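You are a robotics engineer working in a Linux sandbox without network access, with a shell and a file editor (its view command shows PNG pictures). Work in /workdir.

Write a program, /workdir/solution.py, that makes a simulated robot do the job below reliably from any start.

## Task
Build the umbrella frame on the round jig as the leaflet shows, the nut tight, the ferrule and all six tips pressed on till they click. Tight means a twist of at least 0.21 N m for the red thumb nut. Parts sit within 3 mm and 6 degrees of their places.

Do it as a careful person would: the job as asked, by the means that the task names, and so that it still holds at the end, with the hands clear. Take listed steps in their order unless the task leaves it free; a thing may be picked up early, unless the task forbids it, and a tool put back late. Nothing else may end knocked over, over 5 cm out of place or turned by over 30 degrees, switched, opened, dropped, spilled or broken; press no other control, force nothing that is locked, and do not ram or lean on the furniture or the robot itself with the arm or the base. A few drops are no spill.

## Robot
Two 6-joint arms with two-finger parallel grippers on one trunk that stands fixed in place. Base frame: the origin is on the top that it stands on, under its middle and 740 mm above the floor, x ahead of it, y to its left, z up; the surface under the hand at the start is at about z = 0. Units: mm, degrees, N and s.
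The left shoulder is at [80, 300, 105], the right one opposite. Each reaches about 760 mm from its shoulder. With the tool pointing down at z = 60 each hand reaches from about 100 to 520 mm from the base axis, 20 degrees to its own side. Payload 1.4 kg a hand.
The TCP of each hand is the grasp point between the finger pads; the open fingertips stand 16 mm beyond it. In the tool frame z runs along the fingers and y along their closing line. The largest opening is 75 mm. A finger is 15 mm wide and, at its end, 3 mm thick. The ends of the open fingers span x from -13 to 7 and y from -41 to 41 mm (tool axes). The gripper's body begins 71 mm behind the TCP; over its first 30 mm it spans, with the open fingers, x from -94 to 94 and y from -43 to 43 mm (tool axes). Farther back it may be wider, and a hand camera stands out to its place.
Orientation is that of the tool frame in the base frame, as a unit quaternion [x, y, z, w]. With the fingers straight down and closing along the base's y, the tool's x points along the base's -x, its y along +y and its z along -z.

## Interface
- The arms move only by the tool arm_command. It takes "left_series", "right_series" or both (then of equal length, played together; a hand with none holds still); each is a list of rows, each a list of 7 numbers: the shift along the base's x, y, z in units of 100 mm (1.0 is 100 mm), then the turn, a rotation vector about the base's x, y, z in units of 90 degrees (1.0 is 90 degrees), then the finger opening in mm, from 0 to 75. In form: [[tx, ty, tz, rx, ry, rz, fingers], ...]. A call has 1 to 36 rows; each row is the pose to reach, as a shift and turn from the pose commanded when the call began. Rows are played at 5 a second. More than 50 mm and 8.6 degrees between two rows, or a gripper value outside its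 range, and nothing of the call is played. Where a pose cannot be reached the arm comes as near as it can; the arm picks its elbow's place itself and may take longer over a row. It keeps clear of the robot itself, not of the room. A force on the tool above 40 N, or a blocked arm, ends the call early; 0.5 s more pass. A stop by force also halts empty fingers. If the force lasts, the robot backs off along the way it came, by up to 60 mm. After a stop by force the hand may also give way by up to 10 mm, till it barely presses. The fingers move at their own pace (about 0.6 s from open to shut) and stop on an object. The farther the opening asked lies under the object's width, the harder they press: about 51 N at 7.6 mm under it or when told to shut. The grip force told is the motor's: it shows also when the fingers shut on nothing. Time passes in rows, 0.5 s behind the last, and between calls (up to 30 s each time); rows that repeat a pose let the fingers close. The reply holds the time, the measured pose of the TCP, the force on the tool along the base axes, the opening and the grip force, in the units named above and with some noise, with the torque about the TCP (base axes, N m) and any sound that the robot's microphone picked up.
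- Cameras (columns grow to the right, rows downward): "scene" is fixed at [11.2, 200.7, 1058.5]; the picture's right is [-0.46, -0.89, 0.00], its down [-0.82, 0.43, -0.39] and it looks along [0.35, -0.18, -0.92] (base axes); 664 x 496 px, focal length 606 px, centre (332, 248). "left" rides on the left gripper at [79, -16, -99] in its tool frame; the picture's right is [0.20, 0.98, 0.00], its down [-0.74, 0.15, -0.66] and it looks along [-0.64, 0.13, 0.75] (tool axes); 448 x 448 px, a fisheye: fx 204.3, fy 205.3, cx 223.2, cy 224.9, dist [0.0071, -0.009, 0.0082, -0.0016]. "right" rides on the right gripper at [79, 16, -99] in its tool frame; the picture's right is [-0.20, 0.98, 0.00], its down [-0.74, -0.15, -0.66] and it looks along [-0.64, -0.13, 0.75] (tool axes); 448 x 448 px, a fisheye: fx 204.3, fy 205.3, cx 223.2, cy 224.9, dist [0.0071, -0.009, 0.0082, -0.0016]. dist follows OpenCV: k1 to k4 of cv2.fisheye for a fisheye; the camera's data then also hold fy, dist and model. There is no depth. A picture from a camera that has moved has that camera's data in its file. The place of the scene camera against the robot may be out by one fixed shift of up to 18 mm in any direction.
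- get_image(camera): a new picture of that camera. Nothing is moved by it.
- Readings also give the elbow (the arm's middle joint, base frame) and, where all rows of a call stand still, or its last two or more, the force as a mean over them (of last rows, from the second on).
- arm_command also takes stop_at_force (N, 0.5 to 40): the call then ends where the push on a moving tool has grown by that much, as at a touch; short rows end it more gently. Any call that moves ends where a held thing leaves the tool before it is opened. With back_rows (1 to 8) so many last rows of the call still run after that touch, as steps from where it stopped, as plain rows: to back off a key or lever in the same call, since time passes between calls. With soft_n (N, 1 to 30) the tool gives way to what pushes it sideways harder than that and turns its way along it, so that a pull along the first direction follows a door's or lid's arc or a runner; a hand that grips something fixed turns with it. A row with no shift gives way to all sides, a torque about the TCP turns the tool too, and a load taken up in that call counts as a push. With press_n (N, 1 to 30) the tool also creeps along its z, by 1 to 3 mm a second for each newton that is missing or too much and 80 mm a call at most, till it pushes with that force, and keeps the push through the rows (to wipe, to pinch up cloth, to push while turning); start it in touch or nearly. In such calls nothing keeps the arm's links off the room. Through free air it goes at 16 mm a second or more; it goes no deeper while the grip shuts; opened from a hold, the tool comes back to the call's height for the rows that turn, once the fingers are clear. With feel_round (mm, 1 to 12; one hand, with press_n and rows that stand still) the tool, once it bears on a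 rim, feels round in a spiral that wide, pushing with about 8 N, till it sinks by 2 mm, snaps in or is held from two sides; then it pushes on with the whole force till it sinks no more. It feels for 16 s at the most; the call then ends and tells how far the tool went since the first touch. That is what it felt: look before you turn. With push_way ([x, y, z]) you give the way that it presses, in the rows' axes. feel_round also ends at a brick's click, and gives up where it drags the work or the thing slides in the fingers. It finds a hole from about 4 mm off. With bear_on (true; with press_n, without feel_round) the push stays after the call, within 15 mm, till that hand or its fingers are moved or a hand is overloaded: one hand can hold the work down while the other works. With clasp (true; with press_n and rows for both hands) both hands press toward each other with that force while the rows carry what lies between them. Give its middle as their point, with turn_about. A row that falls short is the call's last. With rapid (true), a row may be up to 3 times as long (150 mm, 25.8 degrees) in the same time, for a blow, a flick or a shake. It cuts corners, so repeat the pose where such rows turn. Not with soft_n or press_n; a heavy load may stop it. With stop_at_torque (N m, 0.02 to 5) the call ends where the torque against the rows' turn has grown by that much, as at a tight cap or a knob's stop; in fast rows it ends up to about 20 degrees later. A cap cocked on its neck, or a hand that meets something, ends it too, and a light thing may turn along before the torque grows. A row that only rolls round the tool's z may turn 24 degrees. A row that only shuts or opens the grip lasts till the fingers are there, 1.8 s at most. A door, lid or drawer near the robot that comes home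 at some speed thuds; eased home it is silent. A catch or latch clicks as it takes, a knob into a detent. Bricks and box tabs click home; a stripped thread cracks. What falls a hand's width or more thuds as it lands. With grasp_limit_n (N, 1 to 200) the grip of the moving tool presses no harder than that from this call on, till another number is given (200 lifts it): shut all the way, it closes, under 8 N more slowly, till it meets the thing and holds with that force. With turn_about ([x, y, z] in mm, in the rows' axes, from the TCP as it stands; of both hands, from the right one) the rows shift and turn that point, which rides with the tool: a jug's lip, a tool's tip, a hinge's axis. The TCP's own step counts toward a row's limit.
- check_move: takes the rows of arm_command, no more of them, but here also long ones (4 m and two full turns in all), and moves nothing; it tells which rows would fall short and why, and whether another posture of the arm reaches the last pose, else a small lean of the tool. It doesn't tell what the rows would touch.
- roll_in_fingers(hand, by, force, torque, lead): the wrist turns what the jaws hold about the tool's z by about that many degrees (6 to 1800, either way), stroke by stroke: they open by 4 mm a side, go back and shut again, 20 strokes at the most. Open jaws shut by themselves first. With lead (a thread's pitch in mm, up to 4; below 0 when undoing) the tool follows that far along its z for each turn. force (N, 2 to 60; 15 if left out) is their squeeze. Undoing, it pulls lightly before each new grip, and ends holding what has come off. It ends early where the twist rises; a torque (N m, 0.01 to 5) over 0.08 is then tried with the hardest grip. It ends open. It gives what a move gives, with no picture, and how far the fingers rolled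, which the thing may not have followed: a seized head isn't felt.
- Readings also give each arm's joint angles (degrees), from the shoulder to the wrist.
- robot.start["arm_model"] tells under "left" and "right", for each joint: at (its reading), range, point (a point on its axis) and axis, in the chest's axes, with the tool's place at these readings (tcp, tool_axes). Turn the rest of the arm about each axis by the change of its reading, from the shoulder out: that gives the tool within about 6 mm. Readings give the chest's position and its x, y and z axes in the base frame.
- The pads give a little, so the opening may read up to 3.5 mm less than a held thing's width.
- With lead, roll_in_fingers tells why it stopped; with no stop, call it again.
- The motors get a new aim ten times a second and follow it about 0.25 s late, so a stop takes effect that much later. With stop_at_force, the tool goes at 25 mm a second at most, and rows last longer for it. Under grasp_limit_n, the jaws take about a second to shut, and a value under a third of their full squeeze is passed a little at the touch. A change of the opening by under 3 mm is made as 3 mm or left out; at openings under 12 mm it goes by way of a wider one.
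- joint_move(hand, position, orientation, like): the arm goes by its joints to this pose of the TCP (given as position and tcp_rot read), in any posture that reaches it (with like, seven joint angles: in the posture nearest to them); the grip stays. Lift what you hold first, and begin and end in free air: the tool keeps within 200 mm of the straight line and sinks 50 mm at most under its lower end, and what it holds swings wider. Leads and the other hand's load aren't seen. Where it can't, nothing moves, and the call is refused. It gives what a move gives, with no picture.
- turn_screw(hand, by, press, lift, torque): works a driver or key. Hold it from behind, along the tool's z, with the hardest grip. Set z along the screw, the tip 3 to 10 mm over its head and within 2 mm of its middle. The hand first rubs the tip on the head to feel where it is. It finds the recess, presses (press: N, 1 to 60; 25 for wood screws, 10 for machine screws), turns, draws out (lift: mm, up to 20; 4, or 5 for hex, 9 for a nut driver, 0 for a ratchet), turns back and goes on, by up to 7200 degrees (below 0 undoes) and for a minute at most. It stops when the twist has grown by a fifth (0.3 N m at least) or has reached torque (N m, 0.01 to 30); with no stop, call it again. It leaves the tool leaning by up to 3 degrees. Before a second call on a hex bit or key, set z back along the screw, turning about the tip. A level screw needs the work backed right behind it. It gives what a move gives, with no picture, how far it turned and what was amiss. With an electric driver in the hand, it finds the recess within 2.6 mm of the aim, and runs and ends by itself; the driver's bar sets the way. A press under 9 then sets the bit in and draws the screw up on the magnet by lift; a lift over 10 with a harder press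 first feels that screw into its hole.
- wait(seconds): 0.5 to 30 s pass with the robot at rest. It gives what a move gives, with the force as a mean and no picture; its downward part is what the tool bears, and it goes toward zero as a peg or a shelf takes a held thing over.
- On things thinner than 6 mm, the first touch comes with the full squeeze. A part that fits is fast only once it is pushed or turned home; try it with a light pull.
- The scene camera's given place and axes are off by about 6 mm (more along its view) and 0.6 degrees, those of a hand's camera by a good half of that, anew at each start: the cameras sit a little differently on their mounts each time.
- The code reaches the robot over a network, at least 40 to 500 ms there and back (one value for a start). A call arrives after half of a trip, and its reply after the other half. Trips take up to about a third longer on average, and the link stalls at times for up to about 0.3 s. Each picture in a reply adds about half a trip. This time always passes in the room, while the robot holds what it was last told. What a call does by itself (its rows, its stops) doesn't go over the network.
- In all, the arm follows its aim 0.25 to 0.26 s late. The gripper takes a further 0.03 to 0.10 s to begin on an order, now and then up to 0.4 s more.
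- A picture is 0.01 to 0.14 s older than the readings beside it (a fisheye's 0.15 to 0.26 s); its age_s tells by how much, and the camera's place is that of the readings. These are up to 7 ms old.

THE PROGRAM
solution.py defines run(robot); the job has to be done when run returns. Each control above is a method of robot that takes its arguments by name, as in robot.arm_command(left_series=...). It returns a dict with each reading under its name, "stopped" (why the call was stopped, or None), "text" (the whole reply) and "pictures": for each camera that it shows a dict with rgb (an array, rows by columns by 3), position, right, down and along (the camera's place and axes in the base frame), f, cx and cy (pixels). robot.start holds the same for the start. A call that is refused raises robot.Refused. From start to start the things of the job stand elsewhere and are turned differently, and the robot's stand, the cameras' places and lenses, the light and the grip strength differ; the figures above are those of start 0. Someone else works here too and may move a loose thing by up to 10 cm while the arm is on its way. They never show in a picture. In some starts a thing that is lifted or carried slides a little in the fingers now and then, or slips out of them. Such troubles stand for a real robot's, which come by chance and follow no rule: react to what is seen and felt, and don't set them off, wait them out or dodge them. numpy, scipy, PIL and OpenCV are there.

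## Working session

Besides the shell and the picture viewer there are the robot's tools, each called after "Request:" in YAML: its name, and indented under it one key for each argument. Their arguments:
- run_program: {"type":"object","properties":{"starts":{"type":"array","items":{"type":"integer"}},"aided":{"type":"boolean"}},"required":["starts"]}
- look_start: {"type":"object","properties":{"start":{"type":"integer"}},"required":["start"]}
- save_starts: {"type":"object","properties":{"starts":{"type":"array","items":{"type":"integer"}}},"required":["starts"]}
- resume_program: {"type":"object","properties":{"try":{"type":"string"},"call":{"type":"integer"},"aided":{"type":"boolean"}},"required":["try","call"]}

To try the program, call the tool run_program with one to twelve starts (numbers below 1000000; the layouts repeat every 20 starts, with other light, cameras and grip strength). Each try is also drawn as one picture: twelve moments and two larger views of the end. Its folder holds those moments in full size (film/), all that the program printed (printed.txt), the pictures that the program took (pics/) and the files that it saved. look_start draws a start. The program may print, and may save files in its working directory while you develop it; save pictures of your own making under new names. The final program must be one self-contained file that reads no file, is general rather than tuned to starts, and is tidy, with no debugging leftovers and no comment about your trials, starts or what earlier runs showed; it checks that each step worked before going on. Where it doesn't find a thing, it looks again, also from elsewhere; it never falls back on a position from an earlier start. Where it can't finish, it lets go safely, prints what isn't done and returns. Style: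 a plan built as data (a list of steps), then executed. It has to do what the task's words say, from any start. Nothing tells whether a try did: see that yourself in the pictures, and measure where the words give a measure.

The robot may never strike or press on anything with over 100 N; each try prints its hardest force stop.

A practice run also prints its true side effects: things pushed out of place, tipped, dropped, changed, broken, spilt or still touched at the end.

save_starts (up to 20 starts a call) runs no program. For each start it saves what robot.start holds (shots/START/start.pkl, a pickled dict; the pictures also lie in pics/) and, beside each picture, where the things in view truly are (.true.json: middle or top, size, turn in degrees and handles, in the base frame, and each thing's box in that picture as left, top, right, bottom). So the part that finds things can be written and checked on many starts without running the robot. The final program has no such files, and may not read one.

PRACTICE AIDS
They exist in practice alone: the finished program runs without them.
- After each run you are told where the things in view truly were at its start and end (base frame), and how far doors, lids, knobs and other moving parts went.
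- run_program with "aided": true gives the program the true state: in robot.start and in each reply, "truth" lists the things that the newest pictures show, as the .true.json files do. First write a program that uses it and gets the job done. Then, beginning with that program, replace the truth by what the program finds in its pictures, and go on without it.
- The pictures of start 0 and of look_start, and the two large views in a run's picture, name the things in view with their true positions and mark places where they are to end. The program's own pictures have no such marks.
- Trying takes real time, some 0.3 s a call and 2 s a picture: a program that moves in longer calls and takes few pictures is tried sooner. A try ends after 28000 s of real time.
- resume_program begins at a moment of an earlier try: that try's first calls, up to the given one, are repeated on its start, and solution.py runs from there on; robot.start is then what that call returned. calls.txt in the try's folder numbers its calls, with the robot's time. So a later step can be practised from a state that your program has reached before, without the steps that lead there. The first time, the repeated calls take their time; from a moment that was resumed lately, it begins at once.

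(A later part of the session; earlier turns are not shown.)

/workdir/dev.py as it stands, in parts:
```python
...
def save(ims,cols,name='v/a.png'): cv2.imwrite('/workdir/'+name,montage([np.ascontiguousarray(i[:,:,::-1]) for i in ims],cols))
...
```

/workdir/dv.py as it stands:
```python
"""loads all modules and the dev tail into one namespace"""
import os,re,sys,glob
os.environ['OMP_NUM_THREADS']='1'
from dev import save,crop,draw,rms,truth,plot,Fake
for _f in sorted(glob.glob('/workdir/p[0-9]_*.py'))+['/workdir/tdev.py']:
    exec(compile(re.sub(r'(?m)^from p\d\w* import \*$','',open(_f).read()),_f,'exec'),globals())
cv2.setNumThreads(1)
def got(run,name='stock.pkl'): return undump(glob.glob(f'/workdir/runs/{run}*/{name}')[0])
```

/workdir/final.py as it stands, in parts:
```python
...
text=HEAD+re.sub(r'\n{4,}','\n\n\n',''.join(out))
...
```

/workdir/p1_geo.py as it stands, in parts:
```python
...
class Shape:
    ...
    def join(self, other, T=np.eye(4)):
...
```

Request:
run_program:
  starts: [100,101,102,103,104,105,106,107,108,109,110,111]

```text
start 100: the program ran to its end; ended at 1793 s after 822 calls; force stops 0; side effects: none; picture: runs/051_start100/film.png
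truly, at the start (base frame, mm): umbrella shaft middle [473.0, 346.0, 81.0], turned -92.0 degrees; cream spacer middle [139.0, 198.0, 10.0], turned 159.0 degrees; white crown middle [288.0, 211.0, 8.0], turned -165.0 degrees; black rib middle [367.0, -299.0, 20.0], turned 109.0 degrees; black rib middle [404.0, -290.0, 20.0], turned 109.0 degrees; black rib middle [441.0, -280.0, 20.0], turned 109.0 degrees; black rib middle [475.0, -262.0, 20.0], turned 109.0 degrees; black rib middle [512.0, -253.0, 20.0], turned 109.0 degrees; black rib middle [549.0, -244.0, 20.0], turned 109.0 degrees; black cover middle [184.0, 13.0, 4.0], turned -19.0 degrees; blue washer middle [481.0, -116.0, 4.0], turned -67.0 degrees; yellow tip middle [473.0, 301.0, 16.0], turned -92.0 degrees; yellow tip middle [471.0, 268.0, 16.0], turned -92.0 degrees; yellow tip middle [470.0, 235.0, 16.0], turned -92.0 degrees; yellow tip middle [469.0, 202.0, 16.0], turned -92.0 degrees; yellow tip middle [467.0, 169.0, 16.0], turned -92.0 degrees
truly, at the end (base frame, mm): black runner middle [359.0, -50.0, 62.0], turned 109.0 degrees; cream spacer middle [360.0, -49.0, 88.0], turned 75.0 degrees; white crown middle [359.0, -50.0, 106.0], turned 149.0 degrees; black rib middle [288.0, -8.0, 109.0], turned 144.0 degrees; black rib middle [288.0, -90.0, 109.0], turned -156.0 degrees; black rib middle [430.0, -9.0, 109.0], turned 169.0 degrees; black rib middle [360.0, -131.0, 109.0], turned 76.0 degrees; black rib middle [360.0, 33.0, 109.0], turned 79.0 degrees; black rib middle [431.0, -90.0, 109.0], turned 153.0 degrees; black cover middle [359.0, -49.0, 118.0], turned -21.0 degrees; blue washer middle [360.0, -50.0, 126.0], turned 67.0 degrees; yellow tip middle [360.0, 99.0, 109.0], turned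 0.0 degrees; yellow tip middle [489.0, 23.0, 109.0], turned -61.0 degrees; yellow tip middle [230.0, 25.0, 109.0], turned 61.0 degrees; yellow tip middle [230.0, -123.0, 109.0], turned 120.0 degrees; yellow tip middle [361.0, -198.0, 109.0], turned -179.0 degrees
spacer: the spacer is not where it was seen
The umbrella frame is built.

start 101: the program ran to its end; ended at 1860 s after 973 calls; force stops 0; side effects: none; picture: runs/051_start101/film.png
truly, at the start (base frame, mm): umbrella shaft middle [456.0, 440.0, 81.0], turned -88.0 degrees; black runner middle [142.0, 190.0, 16.0], turned -33.0 degrees; cream spacer middle [201.0, -40.0, 10.0], turned 4.0 degrees; white crown middle [243.0, 182.0, 8.0], turned 24.0 degrees; black rib middle [192.0, -248.0, 20.0], turned 100.0 degrees; black rib middle [230.0, -245.0, 20.0], turned 100.0 degrees; black rib middle [268.0, -241.0, 20.0], turned 100.0 degrees; black rib middle [305.0, -229.0, 20.0], turned 100.0 degrees; black rib middle [342.0, -225.0, 20.0], turned 100.0 degrees; black rib middle [380.0, -222.0, 20.0], turned 100.0 degrees; black cover middle [235.0, 358.0, 4.0], turned 97.0 degrees; blue washer middle [336.0, 353.0, 4.0], turned 125.0 degrees; yellow tip middle [460.0, 395.0, 16.0], turned -88.0 degrees; yellow tip middle [461.0, 362.0, 16.0], turned -88.0 degrees; yellow tip middle [462.0, 329.0, 16.0], turned -88.0 degrees; yellow tip middle [464.0, 296.0, 16.0], turned -88.0 degrees
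truly, at the end (base frame, mm): white crown middle [360.0, 0.0, 106.0], turned 30.0 degrees; black rib middle [289.0, 41.0, 109.0], turned 163.0 degrees; black rib middle [361.0, 82.0, 109.0], turned 101.0 degrees; black rib middle [431.0, 41.0, 109.0], turned 31.0 degrees; black rib middle [361.0, -82.0, 109.0], turned -97.0 degrees; black rib middle [431.0, -40.0, 109.0], turned -41.0 degrees; black cover middle [361.0, 0.0, 118.0], turned 7.0 degrees; blue washer middle [361.0, 0.0, 126.0], turned -64.0 degrees; yellow tip middle [490.0, -73.0, 109.0], turned -119.0 degrees; yellow tip middle [231.0, 74.0, 109.0], turned 60.0 degrees; yellow tip middle [489.0, 75.0, 109.0], turned -60.0 degrees; yellow tip middle [362.0, 149.0, 109.0], turned -1.0 degrees; yellow tip middle [362.0, -148.0, 109.0], turned -179.0 degrees; red thumb nut middle [360.0, 0.0, 136.0], turned -158.0 degrees; black ferrule middle [360.0, 0.0, 158.0], turned -142.0 degrees; rib board middle [285.0, -226.0, 8.0], turned -80.0 degrees
The umbrella frame is built.

start 102: the program ran to its end; ended at 1665 s after 848 calls; force stops 0; side effects: none; picture: runs/051_start102/film.png
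truly, at the start (base frame, mm): umbrella shaft middle [463.0, 322.0, 81.0], turned -96.0 degrees; black runner middle [457.0, -151.0, 16.0], turned 21.0 degrees; cream spacer middle [187.0, 13.0, 10.0], turned 40.0 degrees; white crown middle [164.0, 159.0, 8.0], turned -56.0 degrees; black rib middle [350.0, -415.0, 20.0], turned 121.0 degrees; black rib middle [384.0, -398.0, 20.0], turned 121.0 degrees; black rib middle [419.0, -381.0, 20.0], turned 121.0 degrees; black rib middle [448.0, -356.0, 20.0], turned 121.0 degrees; black rib middle [482.0, -339.0, 20.0], turned 121.0 degrees; black rib middle [516.0, -322.0, 20.0], turned 121.0 degrees; black cover middle [301.0, 119.0, 4.0], turned 131.0 degrees; blue washer middle [123.0, 14.0, 4.0], turned -59.0 degrees; yellow tip middle [460.0, 277.0, 16.0], turned -96.0 degrees; yellow tip middle [457.0, 244.0, 16.0], turned -96.0 degrees; yellow tip middle [454.0, 212.0, 16.0], turned -96.0 degrees; yellow tip middle [450.0, 179.0, 16.0], turned -96.0 degrees
truly, at the end (base frame, mm): black runner middle [360.0, -49.0, 62.0], turned -53.0 degrees; white crown middle [360.0, -50.0, 106.0], turned -91.0 degrees; black rib middle [431.0, -9.0, 109.0], turned 17.0 degrees; black rib middle [360.0, 33.0, 109.0], turned 90.0 degrees; black rib middle [289.0, -9.0, 109.0], turned 162.0 degrees; black rib middle [289.0, -90.0, 109.0], turned -130.0 degrees; black rib middle [359.0, -131.0, 109.0], turned -73.0 degrees; black rib middle [431.0, -91.0, 109.0], turned -48.0 degrees; black cover middle [359.0, -50.0, 118.0], turned 118.0 degrees; blue washer middle [360.0, -50.0, 126.0], turned -107.0 degrees; yellow tip middle [360.0, 99.0, 109.0], turned 1.0 degrees; yellow tip middle [489.0, 24.0, 109.0], turned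 -61.0 degrees; yellow tip middle [231.0, 25.0, 109.0], turned -120.0 degrees; yellow tip middle [231.0, -123.0, 109.0], turned 120.0 degrees; yellow tip middle [359.0, -198.0, 109.0], turned -180.0 degrees; yellow tip middle [488.0, -124.0, 109.0], turned -121.0 degrees
The umbrella frame is built.

start 103: the program ran to its end; ended at 2118 s after 1002 calls; force stops 0; side effects: none; picture: runs/051_start103/film.png
truly, at the start (base frame, mm): umbrella shaft middle [366.0, 216.0, 81.0], turned -90.0 degrees; black runner middle [207.0, -23.0, 16.0], turned -21.0 degrees; cream spacer middle [285.0, 175.0, 10.0], turned 79.0 degrees; white crown middle [136.0, 83.0, 8.0], turned 47.0 degrees; black rib middle [198.0, -432.0, 20.0], turned 117.0 degrees; black rib middle [233.0, -417.0, 20.0], turned 117.0 degrees; black rib middle [269.0, -403.0, 20.0], turned 117.0 degrees; black rib middle [300.0, -381.0, 20.0], turned 117.0 degrees; black rib middle [335.0, -366.0, 20.0], turned 117.0 degrees; black rib middle [370.0, -352.0, 20.0], turned 117.0 degrees; black cover middle [226.0, 171.0, 4.0], turned 100.0 degrees; blue washer middle [483.0, 3.0, 4.0], turned -173.0 degrees; yellow tip middle [367.0, 171.0, 16.0], turned -90.0 degrees; yellow tip middle [367.0, 138.0, 16.0], turned -90.0 degrees; yellow tip middle [367.0, 105.0, 16.0], turned -90.0 degrees; yellow tip middle [367.0, 72.0, 16.0], turned -90.0 degrees
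truly, at the end (base frame, mm): black runner middle [360.0, -150.0, 62.0], turned -65.0 degrees; cream spacer middle [361.0, -150.0, 88.0], turned 50.0 degrees; white crown middle [360.0, -150.0, 106.0], turned -30.0 degrees; black rib middle [290.0, -109.0, 109.0], turned 150.0 degrees; black rib middle [431.0, -109.0, 109.0], turned 42.0 degrees; black rib middle [360.0, -68.0, 109.0], turned 106.0 degrees; black rib middle [289.0, -191.0, 109.0], turned -165.0 degrees; black rib middle [360.0, -232.0, 109.0], turned -103.0 degrees; black rib middle [431.0, -191.0, 109.0], turned -29.0 degrees; black cover middle [360.0, -150.0, 118.0], turned 54.0 degrees; blue washer middle [359.0, -150.0, 126.0], turned 113.0 degrees; yellow tip middle [231.0, -224.0, 109.0], turned 120.0 degrees; yellow tip middle [232.0, -75.0, 109.0], turned 60.0 degrees; yellow tip middle [489.0, -224.0, 109.0], turned -119.0 degrees; yellow tip middle [359.0, -298.0, 109.0], turned -180.0 degrees; yellow tip middle [489.0, -75.0, 109.0], turned -60.0 degrees
rib 5: the rib does not slide home
rib 5: the rib does not slide home
The umbrella frame is built.

start 104: the program ran to its end; ended at 1623 s after 841 calls; force stops 0; side effects: none; picture: runs/051_start104/film.png
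truly, at the start (base frame, mm): umbrella shaft middle [434.0, 383.0, 81.0], turned -104.0 degrees; black runner middle [309.0, 79.0, 16.0], turned 150.0 degrees; cream spacer middle [431.0, 117.0, 10.0], turned 18.0 degrees; white crown middle [95.0, 81.0, 8.0], turned -157.0 degrees; black rib middle [242.0, -379.0, 20.0], turned 109.0 degrees; black rib middle [279.0, -370.0, 20.0], turned 109.0 degrees; black rib middle [316.0, -361.0, 20.0], turned 109.0 degrees; black rib middle [350.0, -343.0, 20.0], turned 109.0 degrees; black rib middle [387.0, -334.0, 20.0], turned 109.0 degrees; black rib middle [424.0, -324.0, 20.0], turned 109.0 degrees; black cover middle [175.0, 188.0, 4.0], turned 5.0 degrees; blue washer middle [580.0, 213.0, 4.0], turned -142.0 degrees; yellow tip middle [424.0, 339.0, 16.0], turned -104.0 degrees; yellow tip middle [416.0, 307.0, 16.0], turned -104.0 degrees; yellow tip middle [408.0, 275.0, 16.0], turned -104.0 degrees; yellow tip middle [400.0, 243.0, 16.0], turned -104.0 degrees
truly, at the end (base frame, mm): black runner middle [360.0, -50.0, 62.0], turned 135.0 degrees; cream spacer middle [360.0, -50.0, 88.0], turned -13.0 degrees; white crown middle [360.0, -50.0, 106.0], turned -91.0 degrees; black rib middle [431.0, -10.0, 109.0], turned 18.0 degrees; black rib middle [360.0, 32.0, 109.0], turned 73.0 degrees; black rib middle [360.0, -132.0, 109.0], turned -75.0 degrees; black rib middle [431.0, -91.0, 109.0], turned -14.0 degrees; black rib middle [288.0, -91.0, 109.0], turned -139.0 degrees; black rib middle [289.0, -9.0, 109.0], turned 154.0 degrees; black cover middle [360.0, -50.0, 118.0], turned -27.0 degrees; blue washer middle [360.0, -50.0, 126.0], turned -128.0 degrees; yellow tip middle [489.0, -124.0, 109.0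], turned -121.0 degrees; yellow tip middle [361.0, -199.0, 109.0], turned -179.0 degrees; yellow tip middle [230.0, -124.0, 109.0], turned 120.0 degrees; yellow tip middle [359.0, 99.0, 109.0], turned 0.0 degrees; yellow tip middle [489.0, 23.0, 109.0], turned -60.0 degrees
rib 3: the left arm was stopped: row 14 (row 14: the arm would meet the other arm; short by 7.0 mm and 1.0 degrees)
The umbrella frame is built.

start 105: the program ran to its end; ended at 1892 s after 855 calls; force stops 0; side effects: none; picture: runs/051_start105/film.png
truly, at the start (base frame, mm): umbrella shaft middle [455.0, 350.0, 81.0], turned -93.0 degrees; black runner middle [181.0, -78.0, 16.0], turned -119.0 degrees; cream spacer middle [230.0, 142.0, 10.0], turned 14.0 degrees; white crown middle [337.0, 315.0, 8.0], turned -171.0 degrees; black rib middle [282.0, -259.0, 20.0], turned 64.0 degrees; black rib middle [315.0, -278.0, 20.0], turned 64.0 degrees; black rib middle [348.0, -298.0, 20.0], turned 64.0 degrees; black rib middle [385.0, -309.0, 20.0], turned 64.0 degrees; black rib middle [418.0, -328.0, 20.0], turned 64.0 degrees; black rib middle [451.0, -347.0, 20.0], turned 64.0 degrees; black cover middle [298.0, 155.0, 4.0], turned -118.0 degrees; blue washer middle [526.0, 259.0, 4.0], turned -25.0 degrees; yellow tip middle [454.0, 305.0, 16.0], turned -93.0 degrees; yellow tip middle [452.0, 272.0, 16.0], turned -93.0 degrees; yellow tip middle [450.0, 240.0, 16.0], turned -93.0 degrees; yellow tip middle [448.0, 207.0, 16.0], turned -93.0 degrees
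truly, at the end (base frame, mm): black runner middle [361.0, -50.0, 62.0], turned -180.0 degrees; cream spacer middle [360.0, -50.0, 88.0], turned -1.0 degrees; white crown middle [360.0, -50.0, 106.0], turned 150.0 degrees; black rib middle [360.0, 32.0, 109.0], turned 93.0 degrees; black rib middle [289.0, -9.0, 109.0], turned 162.0 degrees; black rib middle [288.0, -90.0, 109.0], turned -137.0 degrees; black rib middle [360.0, -132.0, 109.0], turned -94.0 degrees; black rib middle [430.0, -91.0, 109.0], turned -43.0 degrees; black rib middle [431.0, -9.0, 109.0], turned 18.0 degrees; black cover middle [360.0, -50.0, 118.0], turned -135.0 degrees; blue washer middle [359.0, -50.0, 126.0], turned -70.0 degrees; yellow tip middle [360.0, 99.0, 109.0], turned 0.0 degrees; yellow tip middle [489.0, 25.0, 109.0], turned -60.0 degrees; yellow tip middle [231.0, 24.0, 109.0], turned -120.0 degrees; yellow tip middle [230.0, -123.0, 109.0], turned 119.0 degrees; yellow tip middle [361.0, -198.0, 109.0], turned -179.0 degrees
The umbrella frame is built.

start 106: the program ran to its end; ended at 1734 s after 828 calls; force stops 0; side effects: none; picture: runs/051_start106/film.png
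truly, at the start (base frame, mm): umbrella shaft middle [378.0, 367.0, 81.0], turned -80.0 degrees; black runner middle [424.0, 449.0, 16.0], turned -42.0 degrees; cream spacer middle [195.0, 182.0, 10.0], turned -30.0 degrees; white crown middle [121.0, 174.0, 8.0], turned -106.0 degrees; black rib middle [254.0, -286.0, 20.0], turned 91.0 degrees; black rib middle [292.0, -289.0, 20.0], turned 91.0 degrees; black rib middle [330.0, -291.0, 20.0], turned 91.0 degrees; black rib middle [368.0, -284.0, 20.0], turned 91.0 degrees; black rib middle [406.0, -286.0, 20.0], turned 91.0 degrees; black rib middle [444.0, -288.0, 20.0], turned 91.0 degrees; black cover middle [270.0, 227.0, 4.0], turned -159.0 degrees; blue washer middle [460.0, 46.0, 4.0], turned -160.0 degrees; yellow tip middle [387.0, 323.0, 16.0], turned -80.0 degrees; yellow tip middle [393.0, 291.0, 16.0], turned -80.0 degrees; yellow tip middle [399.0, 258.0, 16.0], turned -80.0 degrees; yellow tip middle [405.0, 226.0, 16.0], turned -80.0 degrees
truly, at the end (base frame, mm): black runner middle [360.0, -50.0, 62.0], turned -163.0 degrees; cream spacer middle [360.0, -49.0, 88.0], turned -80.0 degrees; white crown middle [360.0, -50.0, 106.0], turned 89.0 degrees; black rib middle [289.0, -8.0, 109.0], turned 152.0 degrees; black rib middle [360.0, 33.0, 109.0], turned 79.0 degrees; black rib middle [289.0, -90.0, 109.0], turned -127.0 degrees; black rib middle [359.0, -131.0, 109.0], turned -71.0 degrees; black rib middle [431.0, -8.0, 109.0], turned 20.0 degrees; black rib middle [430.0, -91.0, 109.0], turned -30.0 degrees; black cover middle [360.0, -50.0, 118.0], turned 167.0 degrees; blue washer middle [359.0, -50.0, 126.0], turned -159.0 degrees; yellow tip middle [489.0, 25.0, 109.0], turned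 -60.0 degrees; yellow tip middle [361.0, 99.0, 109.0], turned 0.0 degrees; yellow tip middle [231.0, 25.0, 109.0], turned 60.0 degrees; yellow tip middle [231.0, -123.0, 109.0], turned 120.0 degrees; yellow tip middle [359.0, -198.0, 109.0], turned -180.0 degrees
runner: the runner is not where it was seen
crown: the right arm was stopped: row 2 (row 2: the arm would meet the robot's body; short by 4.0 mm and 0.0 degrees)
The umbrella frame is built.

start 107: the program ran to its end; ended at 1919 s after 930 calls; force stops 0; side effects: none; picture: runs/051_start107/film.png
truly, at the start (base frame, mm): umbrella shaft middle [454.0, 326.0, 81.0], turned -91.0 degrees; black runner middle [614.0, 314.0, 16.0], turned -87.0 degrees; cream spacer middle [366.0, 81.0, 10.0], turned -85.0 degrees; white crown middle [228.0, 137.0, 8.0], turned -34.0 degrees; black rib middle [269.0, -308.0, 20.0], turned 89.0 degrees; black rib middle [307.0, -311.0, 20.0], turned 89.0 degrees; black rib middle [345.0, -315.0, 20.0], turned 89.0 degrees; black rib middle [383.0, -309.0, 20.0], turned 89.0 degrees; black rib middle [421.0, -313.0, 20.0], turned 89.0 degrees; black rib middle [459.0, -316.0, 20.0], turned 89.0 degrees; black cover middle [312.0, 328.0, 4.0], turned -117.0 degrees; blue washer middle [192.0, -137.0, 4.0], turned -168.0 degrees; yellow tip middle [455.0, 281.0, 16.0], turned -91.0 degrees; yellow tip middle [454.0, 248.0, 16.0], turned -91.0 degrees; yellow tip middle [453.0, 215.0, 16.0], turned -91.0 degrees; yellow tip middle [453.0, 182.0, 16.0], turned -91.0 degrees
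truly, at the end (base frame, mm): black runner middle [360.0, -50.0, 62.0], turned -148.0 degrees; cream spacer middle [360.0, -50.0, 88.0], turned -56.0 degrees; white crown middle [360.0, -50.0, 106.0], turned -31.0 degrees; black rib middle [431.0, -9.0, 109.0], turned 19.0 degrees; black rib middle [361.0, 32.0, 109.0], turned 102.0 degrees; black rib middle [289.0, -9.0, 109.0], turned 165.0 degrees; black rib middle [289.0, -91.0, 109.0], turned -132.0 degrees; black rib middle [360.0, -132.0, 109.0], turned -97.0 degrees; black rib middle [431.0, -91.0, 109.0], turned -45.0 degrees; black cover middle [360.0, -49.0, 118.0], turned -165.0 degrees; blue washer middle [360.0, -49.0, 126.0], turned 44.0 degrees; yellow tip middle [360.0, 99.0, 109.0], turned 0.0 degrees; yellow tip middle [489.0, -124.0, 109.0], turned -120.0 degrees; yellow tip middle [232.0, -125.0, 109.0], turned 121.0 degrees; yellow tip middle [231.0, 25.0, 109.0], turned -121.0 degrees; yellow tip middle [360.0, -198.0, 109.0], turned 179.0 degrees
tip 3: the tip is not where it was seen
tip 6: the tip is not where it was seen
The umbrella frame is built.

start 108: the program ran to its end; ended at 1650 s after 826 calls; force stops 0; side effects: none; picture: runs/051_start108/film.png
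truly, at the start (base frame, mm): umbrella shaft middle [436.0, 387.0, 81.0], turned -98.0 degrees; black runner middle [173.0, 245.0, 16.0], turned 6.0 degrees; cream spacer middle [345.0, 274.0, 10.0], turned -59.0 degrees; white crown middle [194.0, 73.0, 8.0], turned 48.0 degrees; black rib middle [292.0, -410.0, 20.0], turned 121.0 degrees; black rib middle [326.0, -393.0, 20.0], turned 121.0 degrees; black rib middle [360.0, -376.0, 20.0], turned 121.0 degrees; black rib middle [390.0, -351.0, 20.0], turned 121.0 degrees; black rib middle [424.0, -334.0, 20.0], turned 121.0 degrees; black rib middle [458.0, -317.0, 20.0], turned 121.0 degrees; black cover middle [448.0, 82.0, 4.0], turned 76.0 degrees; blue washer middle [632.0, 252.0, 4.0], turned 115.0 degrees; yellow tip middle [431.0, 342.0, 16.0], turned -98.0 degrees; yellow tip middle [426.0, 309.0, 16.0], turned -98.0 degrees; yellow tip middle [422.0, 277.0, 16.0], turned -98.0 degrees; yellow tip middle [418.0, 244.0, 16.0], turned -98.0 degrees
truly, at the end (base frame, mm): black runner middle [360.0, -49.0, 62.0], turned -67.0 degrees; cream spacer middle [359.0, -50.0, 88.0], turned -118.0 degrees; white crown middle [360.0, -50.0, 106.0], turned 29.0 degrees; black rib middle [431.0, -10.0, 109.0], turned 56.0 degrees; black rib middle [360.0, 33.0, 109.0], turned 81.0 degrees; black rib middle [289.0, -8.0, 109.0], turned 136.0 degrees; black rib middle [288.0, -90.0, 109.0], turned -148.0 degrees; black rib middle [360.0, -131.0, 109.0], turned 124.0 degrees; black rib middle [430.0, -91.0, 109.0], turned 142.0 degrees; black cover middle [359.0, -50.0, 118.0], turned 92.0 degrees; blue washer middle [359.0, -50.0, 126.0], turned 119.0 degrees; yellow tip middle [488.0, -124.0, 109.0], turned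 -115.0 degrees; yellow tip middle [230.0, -123.0, 109.0], turned 120.0 degrees; yellow tip middle [360.0, 99.0, 109.0], turned 0.0 degrees; yellow tip middle [489.0, 23.0, 109.0], turned -61.0 degrees; yellow tip middle [231.0, 25.0, 109.0], turned 61.0 degrees
crown: the crown is not where it was seen
The umbrella frame is built.

start 109: the program ran to its end; ended at 1801 s after 915 calls; force stops 0; side effects: none; picture: runs/051_start109/film.png
truly, at the start (base frame, mm): umbrella shaft middle [450.0, 328.0, 81.0], turned -90.0 degrees; black runner middle [168.0, -178.0, 16.0], turned 56.0 degrees; cream spacer middle [281.0, 242.0, 10.0], turned 117.0 degrees; white crown middle [151.0, 38.0, 8.0], turned 75.0 degrees; black rib middle [196.0, -432.0, 20.0], turned 106.0 degrees; black rib middle [233.0, -425.0, 20.0], turned 106.0 degrees; black rib middle [268.0, -409.0, 20.0], turned 106.0 degrees; black rib middle [306.0, -402.0, 20.0], turned 106.0 degrees; black rib middle [343.0, -394.0, 20.0], turned 106.0 degrees; black cover middle [349.0, 229.0, 4.0], turned -129.0 degrees; blue washer middle [226.0, 167.0, 4.0], turned -110.0 degrees; yellow tip middle [451.0, 283.0, 16.0], turned -90.0 degrees; yellow tip middle [451.0, 250.0, 16.0], turned -90.0 degrees; yellow tip middle [451.0, 217.0, 16.0], turned -90.0 degrees; yellow tip middle [451.0, 184.0, 16.0], turned -90.0 degrees; yellow tip middle [450.0, 151.0, 16.0], turned -90.0 degrees
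truly, at the end (base frame, mm): black runner middle [310.0, -100.0, 62.0], turned 73.0 degrees; cream spacer middle [310.0, -100.0, 88.0], turned 74.0 degrees; white crown middle [310.0, -100.0, 106.0], turned 29.0 degrees; black rib middle [310.0, -182.0, 109.0], turned -103.0 degrees; black rib middle [382.0, -59.0, 109.0], turned 29.0 degrees; black rib middle [311.0, -18.0, 109.0], turned 102.0 degrees; black rib middle [239.0, -59.0, 109.0], turned 164.0 degrees; black rib middle [381.0, -141.0, 109.0], turned -40.0 degrees; black rib middle [239.0, -141.0, 109.0], turned -148.0 degrees; black cover middle [310.0, -100.0, 118.0], turned -174.0 degrees; blue washer middle [309.0, -100.0, 126.0], turned 169.0 degrees; yellow tip middle [439.0, -26.0, 109.0], turned -60.0 degrees; yellow tip middle [311.0, 49.0, 109.0], turned 0.0 degrees; yellow tip middle [181.0, -26.0, 109.0], turned 61.0 degrees; yellow tip middle [182.0, -175.0, 109.0], turned 121.0 degrees; yellow tip middle [310.0, -249.0, 109.0], turned -179.0 degrees
The umbrella frame is built.

start 110: the program ran to its end; ended at 1658 s after 858 calls; force stops 0; side effects: none; picture: runs/051_start110/film.png
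truly, at the start (base frame, mm): umbrella shaft middle [372.0, 376.0, 81.0], turned -79.0 degrees; black runner middle [396.0, 78.0, 16.0], turned 26.0 degrees; cream spacer middle [453.0, -65.0, 10.0], turned 118.0 degrees; white crown middle [191.0, 363.0, 8.0], turned -92.0 degrees; black rib middle [218.0, -340.0, 20.0], turned 119.0 degrees; black rib middle [253.0, -324.0, 20.0], turned 119.0 degrees; black rib middle [287.0, -309.0, 20.0], turned 119.0 degrees; black rib middle [318.0, -285.0, 20.0], turned 119.0 degrees; black rib middle [352.0, -269.0, 20.0], turned 119.0 degrees; black rib middle [387.0, -254.0, 20.0], turned 119.0 degrees; black cover middle [192.0, 95.0, 4.0], turned 16.0 degrees; blue washer middle [47.0, 78.0, 4.0], turned 26.0 degrees; yellow tip middle [381.0, 332.0, 16.0], turned -79.0 degrees; yellow tip middle [387.0, 299.0, 16.0], turned -79.0 degrees; yellow tip middle [394.0, 267.0, 16.0], turned -79.0 degrees; yellow tip middle [400.0, 235.0, 16.0], turned -79.0 degrees
truly, at the end (base frame, mm): black runner middle [310.0, -50.0, 62.0], turned 31.0 degrees; white crown middle [310.0, -50.0, 106.0], turned -90.0 degrees; black rib middle [381.0, -9.0, 109.0], turned 17.0 degrees; black rib middle [310.0, 32.0, 109.0], turned 101.0 degrees; black rib middle [239.0, -9.0, 109.0], turned 163.0 degrees; black rib middle [310.0, -132.0, 109.0], turned -104.0 degrees; black rib middle [381.0, -91.0, 109.0], turned -45.0 degrees; black rib middle [238.0, -90.0, 109.0], turned -135.0 degrees; black cover middle [311.0, -50.0, 118.0], turned 31.0 degrees; blue washer middle [310.0, -50.0, 126.0], turned 118.0 degrees; yellow tip middle [439.0, 24.0, 109.0], turned -60.0 degrees; yellow tip middle [309.0, 99.0, 109.0], turned 0.0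 degrees; yellow tip middle [181.0, 25.0, 109.0], turned 61.0 degrees; yellow tip middle [180.0, -123.0, 109.0], turned 119.0 degrees; yellow tip middle [310.0, -198.0, 109.0], turned 180.0 degrees; yellow tip middle [438.0, -125.0, 109.0], turned -119.0 degrees
runner: the runner is not where it was seen
rib 3: the right arm was stopped: row 4 (row 4: the arm would meet the other arm; short by 4.0 mm and 0.0 degrees)
The umbrella frame is built.

start 111: the program ran to its end; ended at 1561 s after 800 calls; force stops 0; side effects: none; picture: runs/051_start111/film.png
truly, at the start (base frame, mm): umbrella shaft middle [361.0, 350.0, 81.0], turned -85.0 degrees; black runner middle [463.0, -9.0, 16.0], turned -24.0 degrees; cream spacer middle [386.0, 51.0, 10.0], turned 24.0 degrees; white crown middle [462.0, 110.0, 8.0], turned -2.0 degrees; black rib middle [283.0, -338.0, 20.0], turned 85.0 degrees; black rib middle [321.0, -344.0, 20.0], turned 85.0 degrees; black rib middle [359.0, -351.0, 20.0], turned 85.0 degrees; black rib middle [397.0, -348.0, 20.0], turned 85.0 degrees; black rib middle [434.0, -354.0, 20.0], turned 85.0 degrees; black rib middle [472.0, -361.0, 20.0], turned 85.0 degrees; black cover middle [139.0, -137.0, 4.0], turned 157.0 degrees; blue washer middle [286.0, 203.0, 4.0], turned -28.0 degrees; yellow tip middle [366.0, 305.0, 16.0], turned -85.0 degrees; yellow tip middle [369.0, 272.0, 16.0], turned -85.0 degrees; yellow tip middle [372.0, 239.0, 16.0], turned -85.0 degrees; yellow tip middle [374.0, 206.0, 16.0], turned -85.0 degrees
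truly, at the end (base frame, mm): black runner middle [360.0, -101.0, 62.0], turned 4.0 degrees; cream spacer middle [361.0, -100.0, 88.0], turned -9.0 degrees; white crown middle [360.0, -100.0, 106.0], turned 31.0 degrees; black rib middle [431.0, -59.0, 109.0], turned 22.0 degrees; black rib middle [289.0, -58.0, 109.0], turned 164.0 degrees; black rib middle [289.0, -141.0, 109.0], turned -141.0 degrees; black rib middle [359.0, -18.0, 109.0], turned 101.0 degrees; black rib middle [361.0, -182.0, 109.0], turned -99.0 degrees; black rib middle [431.0, -141.0, 109.0], turned -42.0 degrees; black cover middle [360.0, -100.0, 118.0], turned 153.0 degrees; blue washer middle [360.0, -100.0, 126.0], turned -63.0 degrees; yellow tip middle [489.0, -26.0, 109.0], turned -60.0 degrees; yellow tip middle [232.0, -24.0, 109.0], turned 59.0 degrees; yellow tip middle [231.0, -174.0, 109.0], turned 120.0 degrees; yellow tip middle [361.0, -248.0, 109.0], turned -180.0 degrees; yellow tip middle [489.0, -175.0, 109.0], turned -120.0 degrees
The umbrella frame is built.
```

```bash
cd /workdir; ls runs/051_start108 runs/051_start108/film; ls runs/051_start108/pics | tail -5; tail -3 runs/051_start108/calls.txt | cut -c1-300
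```

```text
runs/051_start108:
calls.txt
film
film.png
pics
printed.txt
solution.py

runs/051_start108/film:
00_0s.png
01_41s.png
02_105s.png
03_158s.png
04_237s.png
05_383s.png
06_534s.png
07_831s.png
08_976s.png
09_1140s.png
10_1413s.png
11_1650s.png
874_right.png
878_left.json
878_left.png
885_left.json
885_left.png
824 1644.6 s arm_command
825 1644.7 s get_image
826 1650.0 s arm_command
```

View /workdir/runs/051_start108/film.png

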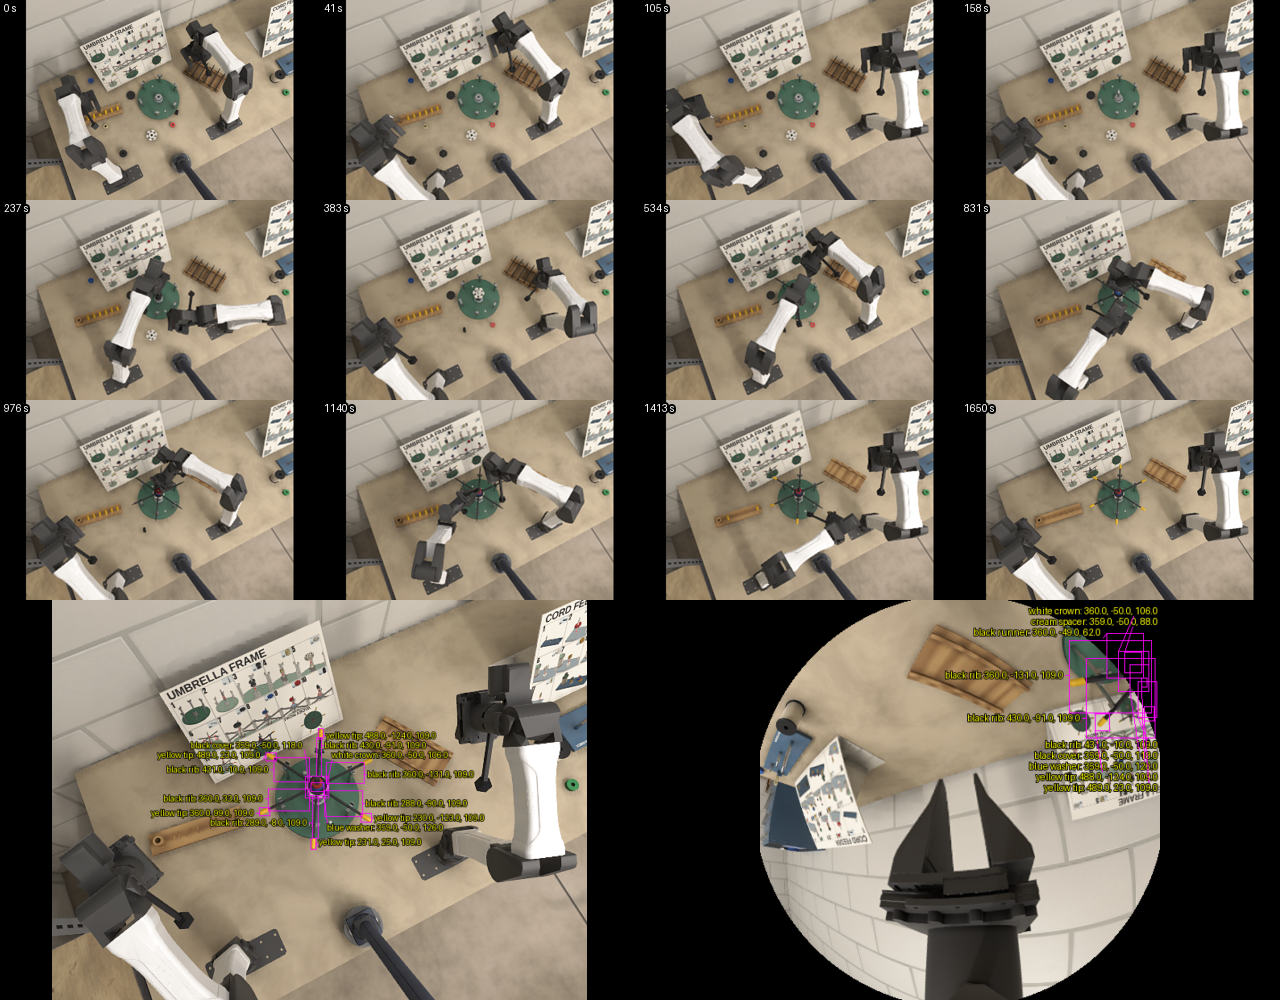

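```bash
cd /workdir
grep -h -B2 -A2 "untwist" runs/049_start*/say.txt | grep -v swings | cut -c1-170 | head -70; grep -c SLID runs/049_start*/say.txt; grep -h SLID runs/049_start*/say.txt | head -30
```

```text
  stroke 515 gap 0.02 [0.1, -0.02, 0.16] [-1.8, 1.4, -0.8] stopped in row 5 ( []
  untwist -2.5 [-0.03, -0.05, -0.02] None
  untwist -2.7 [-0.07, -0.04, -0.03] None
  untwist -2.9 [0.0, -0.09, -0.11] None
  untwist -0.3 [-0.02, -0.04, -0.13] None
DONE nut tight 528 1104.7
--
  stroke 535 gap -0.29 [-0.03, 0.03, 0.04] [-2.7, -1.6, -1.9] stopped in row 4 ( []
  untwist -2.5 [0.07, -0.01, 0.01] None
  untwist -2.5 [0.05, -0.01, 0.0] None
  untwist -2.8 [0.12, 0.02, -0.15] None
  untwist -0.4 [0.06, -0.05, -0.13] None
  untwist -0.7 [0.07, -0.03, -0.16] None
DONE nut tight 549 1072.7
take ferrule left 552 match 0.89 [ 0.5  0.2 -2.7  0.2 -0.   0. ]
--
  stroke 540 gap 0.19 [-0.01, 0.02, 0.12] [-0.9, -0.1, 0.1] stopped in row 4 ( []
  untwist -2.6 [0.04, 0.01, -0.04] None
  untwist -2.7 [0.03, -0.04, 0.02] None
  untwist -2.5 [0.06, 0.04, -0.07] None
  untwist -0.5 [0.04, 0.02, -0.12] None
  untwist -0.4 [0.08, -0.01, -0.12] None
DONE nut tight 554 1212.6
take ferrule left 557 match 0.95 [ 0.  -0.8  0.6  0.7  0.   0. ]
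--
  stroke 503 gap -0.26 [-0.07, 0.04, 0.13] [-0.9, -0.4, 0.3] stopped in row 3 ( []
  untwist -2.3 [-0.01, -0.02, -0.05] None
  untwist -2.5 [0.01, 0.03, -0.03] None
  untwist -2.6 [-0.06, 0.08, -0.11] None
  untwist -1.2 [0.07, 0.02, -0.15] None
  untwist -0.6 [0.01, 0.02, -0.14] None
DONE nut tight 517 1010.1
take ferrule left 520 match 0.87 [ 0.3  1.7 -1.2  0.9  0.1  0. ]
--
  stroke 507 gap -0.19 [-0.03, 0.0, 0.05] [-1.0, -0.5, 0.1] stopped in row 4 ( []
  untwist -2.4 [0.04, -0.06, -0.03] None
  untwist -2.5 [0.04, -0.02, -0.01] None
  untwist -2.8 [0.09, -0.02, -0.07] None
  untwist -1.2 [0.11, 0.0, -0.14] None
  untwist -0.4 [0.14, -0.09, -0.14] None
DONE nut tight 521 1252.0
take ferrule right 523 match 0.91 [-0.2 -3.8  0.  -1.7  0.  -0.1]
--
  stroke 479 gap -0.25 [-0.06, 0.03, 0.06] [-2.8, -1.4, -2.0] stopped in row 4 ( []
  untwist -2.6 [-0.04, -0.03, -0.03] None
  untwist -2.5 [0.01, -0.02, -0.01] None
  untwist -2.7 [0.1, 0.07, -0.12] None
  untwist -0.6 [0.09, 0.04, -0.14] None
  untwist -0.5 [0.07, 0.01, -0.17] None
DONE nut tight 493 1036.6
take ferrule left 496 match 0.98 [-0.2 -2.7  1.  -0.6  0.1 -0. ]
--
  stroke 526 gap -0.02 [-0.03, 0.13, 0.11] [2.6, -0.4, 1.3] stopped in row 4 ( []
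  untwist -2.5 [0.04, -0.04, 0.02] None
  untwist -2.6 [0.0, -0.01, -0.07] None
  untwist -2.7 [0.02, 0.05, -0.12] None
  untwist -0.6 [0.03, 0.02, -0.16] None
  untwist -0.4 [-0.06, -0.01, -0.19] None
DONE nut tight 540 1064.6
take ferrule right 542 match 0.88 [-0.1  0.7 -0.2  0.9 -0.   0. ]
--
  stroke 553 gap 0.06 [0.02, -0.02, 0.01] [-2.1, -0.9, 0.1] stopped in row 3 ( []
  untwist -2.3 [0.0, -0.02, 0.0] None
  untwist -2.5 [0.01, -0.04, 0.01] None
  untwist -2.4 [0.09, 0.01, -0.08] None
  untwist -1.4 [0.04, 0.0, -0.12] None
  untwist -1.7 [0.01, -0.05, -0.13] None
DONE nut tight 567 1133.9
take ferrule left 570 match 0.89 [ 0.4  0.3 -0.2  1.3  0.   0.1]
--
runs/049_start61/say.txt:3
runs/049_start62/say.txt:2
runs/049_start63/say.txt:0
runs/049_start64/say.txt:1
runs/049_start65/say.txt:4
runs/049_start66/say.txt:2
runs/049_start67/say.txt:0
runs/049_start68/say.txt:3
runs/049_start69/say.txt:1
runs/049_start70/say.txt:0
runs/049_start75/say.txt:2
runs/049_start77/say.txt:4
  SLID [-1.8  0.2 -2.4 -0.1  2.2  0.4] 0.64 0.79
  SLID [-3.2  0.4 -0.3  0.3 -0.6  0.7] 0.67 0.80
  SLID [-1.8  0.2 -1.1 -0.  -1.1  0.1] 0.69 0.82
  SLID [-0.9  0.3 -2.7 -0.   3.  -0.1] 0.70 0.84
  SLID [ 3.4  0.2  1.8 -0.  -1.3 -0.1] 0.60 0.92
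  SLID [-0.6 -0.4 -1.1  0.  11.2 -0.2] 0.53 0.85
  SLID [ 4.1 -0.6  5.7  0.2  0.5 -0.5] 0.28 0.88
  SLID [-1.8 -0.3 -0.8  0.1 -0.8 -0.2] 0.71 0.83
  SLID [-2.5 -0.1 -2.2  0.   1.7 -0. ] 0.50 0.97
  SLID [ 6.8 -0.5 -3.2 -0.   0.8 -0.5] 0.61 0.92
  SLID [-1.9  0.2 -1.7 -0.  -0.6  0.2] 0.66 0.80
  SLID [-2.5  0.5  0.3  0.   0.5  0.3] 0.68 0.92
  SLID [ 1.4 -0.2 -7.2  0.3 -0.7  0. ] 0.53 0.86
  SLID [-3.2  0.  -0.9 -0.  -0.   0. ] 0.68 0.79
  SLID [ 1.1 -0.1 -2.7  0.   3.3 -0.2] 0.66 0.88
  SLID [-3.  -0.4  0.6  0.1  0.5 -0.3] 0.53 0.98
  SLID [ 2.7  0.2 -6.9 -0.  -2.1  0. ] 0.67 0.74
  SLID [ 0.2 -0.5 -3.9  0.1  0.9 -0.4] 0.45 0.98
  SLID [-3.1 -0.1  0.3 -0.1 -0.1 -0. ] 0.70 0.76
  SLID [ 1.   0.   1.1 -0.   0.1 -0.1] 0.77 0.83
  SLID [ 3.   0.1  0.5 -0.   0.2  0. ] 0.69 0.82
  SLID [-2.4 -0.4  1.3  0.   0.4 -0.3] 0.68 0.92
```

```bash
cd /workdir; cat q39.py; ls runs/051_start103/pics | wc -l; ls runs/051_start103/pics | grep png | tr '\n' ' ' | cut -c1-1500; ls runs/051_start103/film
```

```text
from dv import *
from PIL import Image,ImageDraw
P={p.call:p for p in got(sys.argv[1],'pics.pkl')}
cs=[int(a) for a in sys.argv[2:]]; n=min(4,len(cs))
W=Image.new('RGB',(448*n,448*((len(cs)+n-1)//n)))
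for i,c in enumerate(cs):
    im=Image.fromarray(P[c].rgb); ImageDraw.Draw(im).text((5,5),str(c),fill=(255,255,0)); W.paste(im,(448*(i%n),448*(i//n)))
W.save('v/a.png')
580
000_left.png 000_right.png 000_scene.png 007_right.png 010_right.png 012_right.png 015_right.png 017_right.png 020_right.png 022_right.png 025_right.png 027_right.png 030_right.png 032_right.png 036_left.png 039_left.png 041_left.png 044_left.png 046_left.png 049_left.png 051_left.png 054_left.png 056_left.png 059_left.png 061_left.png 066_left.png 077_left.png 078_right.png 080_left.png 081_right.png 089_left.png 090_right.png 094_left.png 1000_right.png 1003_right.png 1006_right.png 100_right.png 1012_right.png 1015_right.png 1021_right.png 1024_right.png 1031_right.png 1034_right.png 1040_right.png 1042_right.png 1046_left.png 1057_right.png 1061_left.png 1068_right.png 110_right.png 111_left.png 115_right.png 116_left.png 119_right.png 120_left.png 124_right.png 128_right.png 139_right.png 140_left.png 144_right.png 145_left.png 151_right.png 152_left.png 157_right.png 160_right.png 169_right.png 171_left.png 175_right.png 176_left.png 183_right.png 184_left.png 188_right.png 192_right.png 206_left.png 208_left.png 225_left.png 233_right.png 242_right.png 249_right.png 258_right.png 259_left.png 262_right.png 263_left.png 266_right.png 267_left.png 269_right.png 270_left.png 273_right.png 274_left.png 280_right.png 281_left.png 285_right.png 288_right.png 297_right.png 298_left.png 300_right.png 301_left.png 304_right.png 305_left.png 308_right.png 309_left.png 311_right.png 312_left.png 315_right.png 316_left.png 320_right.png 323_right.png 332_right.png 333_left.png 335
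00_0s.png
01_56s.png
02_122s.png
03_202s.png
04_321s.png
05_500s.png
06_769s.png
07_949s.png
08_1168s.png
09_1437s.png
10_1775s.png
11_2118s.png
```

```bash
cd /workdir; python3 - <<'EOF'
import glob,os,re
fs=sorted(glob.glob('runs/051_start103/pics/*.png'),key=lambda f:int(os.path.basename(f).split('_')[0]))
print(' '.join(os.path.basename(f)[:-4].replace('_right','r').replace('_left','l') for f in fs if 330<int(os.path.basename(f).split('_')[0])<640))
EOF
grep -h "home" runs/049_start*/say.txt runs/050_start*/say.txt | grep -v DONE | awk '{gsub(/[\[\]]/," "); if ($4>1.0) print}' | cut -c1-120 | head -30
```

```text
332r 333l 335r 336l 342r 343l 347r 350r 357r 363r 373r 374l 376r 377l 379r 380l 384r 387r 397r 398l 400r 401l 404r 405l 413r 420r 422r 424r 426r 435r 436l 438r 439l 442r 443l 450r 456r 458r 461r 463r 470r 476r 486r 487l 489r 490l 494r 495l 499r 502r 509r 515r 523r 524l 526r 527l 534r 535l 539r 542r 551r 552l 554r 555l 557r 558l 563r 566r 576r 577l 579r 580l 582r 583l 587r 591r 600r 601l 603r 604l 606r 607l 611r 612l 615r 618r 622r 627r 632r 637r
  home  -0.4 -0.4  1.1  0.2 -0.4  0.1   -1.0, -0.4, 1.9    
  home  -0.8 -0.7  2.7 -0.9  0.4  0.7   -0.4, -0.1, 0.8    
  home   0.7  0.3  1.1 -0.1  0.4 -0.6   2.5, 2.9, 4.0    
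  home   0.5 -0.5  2.1  0.5  0.1  0.2   0.2, 0.0, 0.6    
  home  -0.6  0.   1.5  0.3  0.5 -0.5   0.2, 0.1, 0.0    
  home  -2.4  0.8  1.1  0.3  1.  -0.4   1.4, -1.3, 3.0   'thud' 
```

```bash
cd /workdir; cat > q44.py <<'EOF'
import sys,glob
from PIL import Image,ImageDraw
cs=sys.argv[2:]; n=min(4,len(cs))
W=Image.new('RGB',(448*n,448*((len(cs)+n-1)//n)))
for i,c in enumerate(cs):
    im=Image.open(glob.glob('runs/%s/pics/%03d_*.png'%(sys.argv[1],int(c)))[0]).convert('RGB'); ImageDraw.Draw(im).text((5,5),str(c),fill=(255,255,0)); W.paste(im,(448*(i%n),448*(i//n)))
W.save('v/a.png')
EOF
rm -f v/a.png; python3 q44.py 051_start103 401 404 405 413 439 442 443 450
```

```text
(no output)
```

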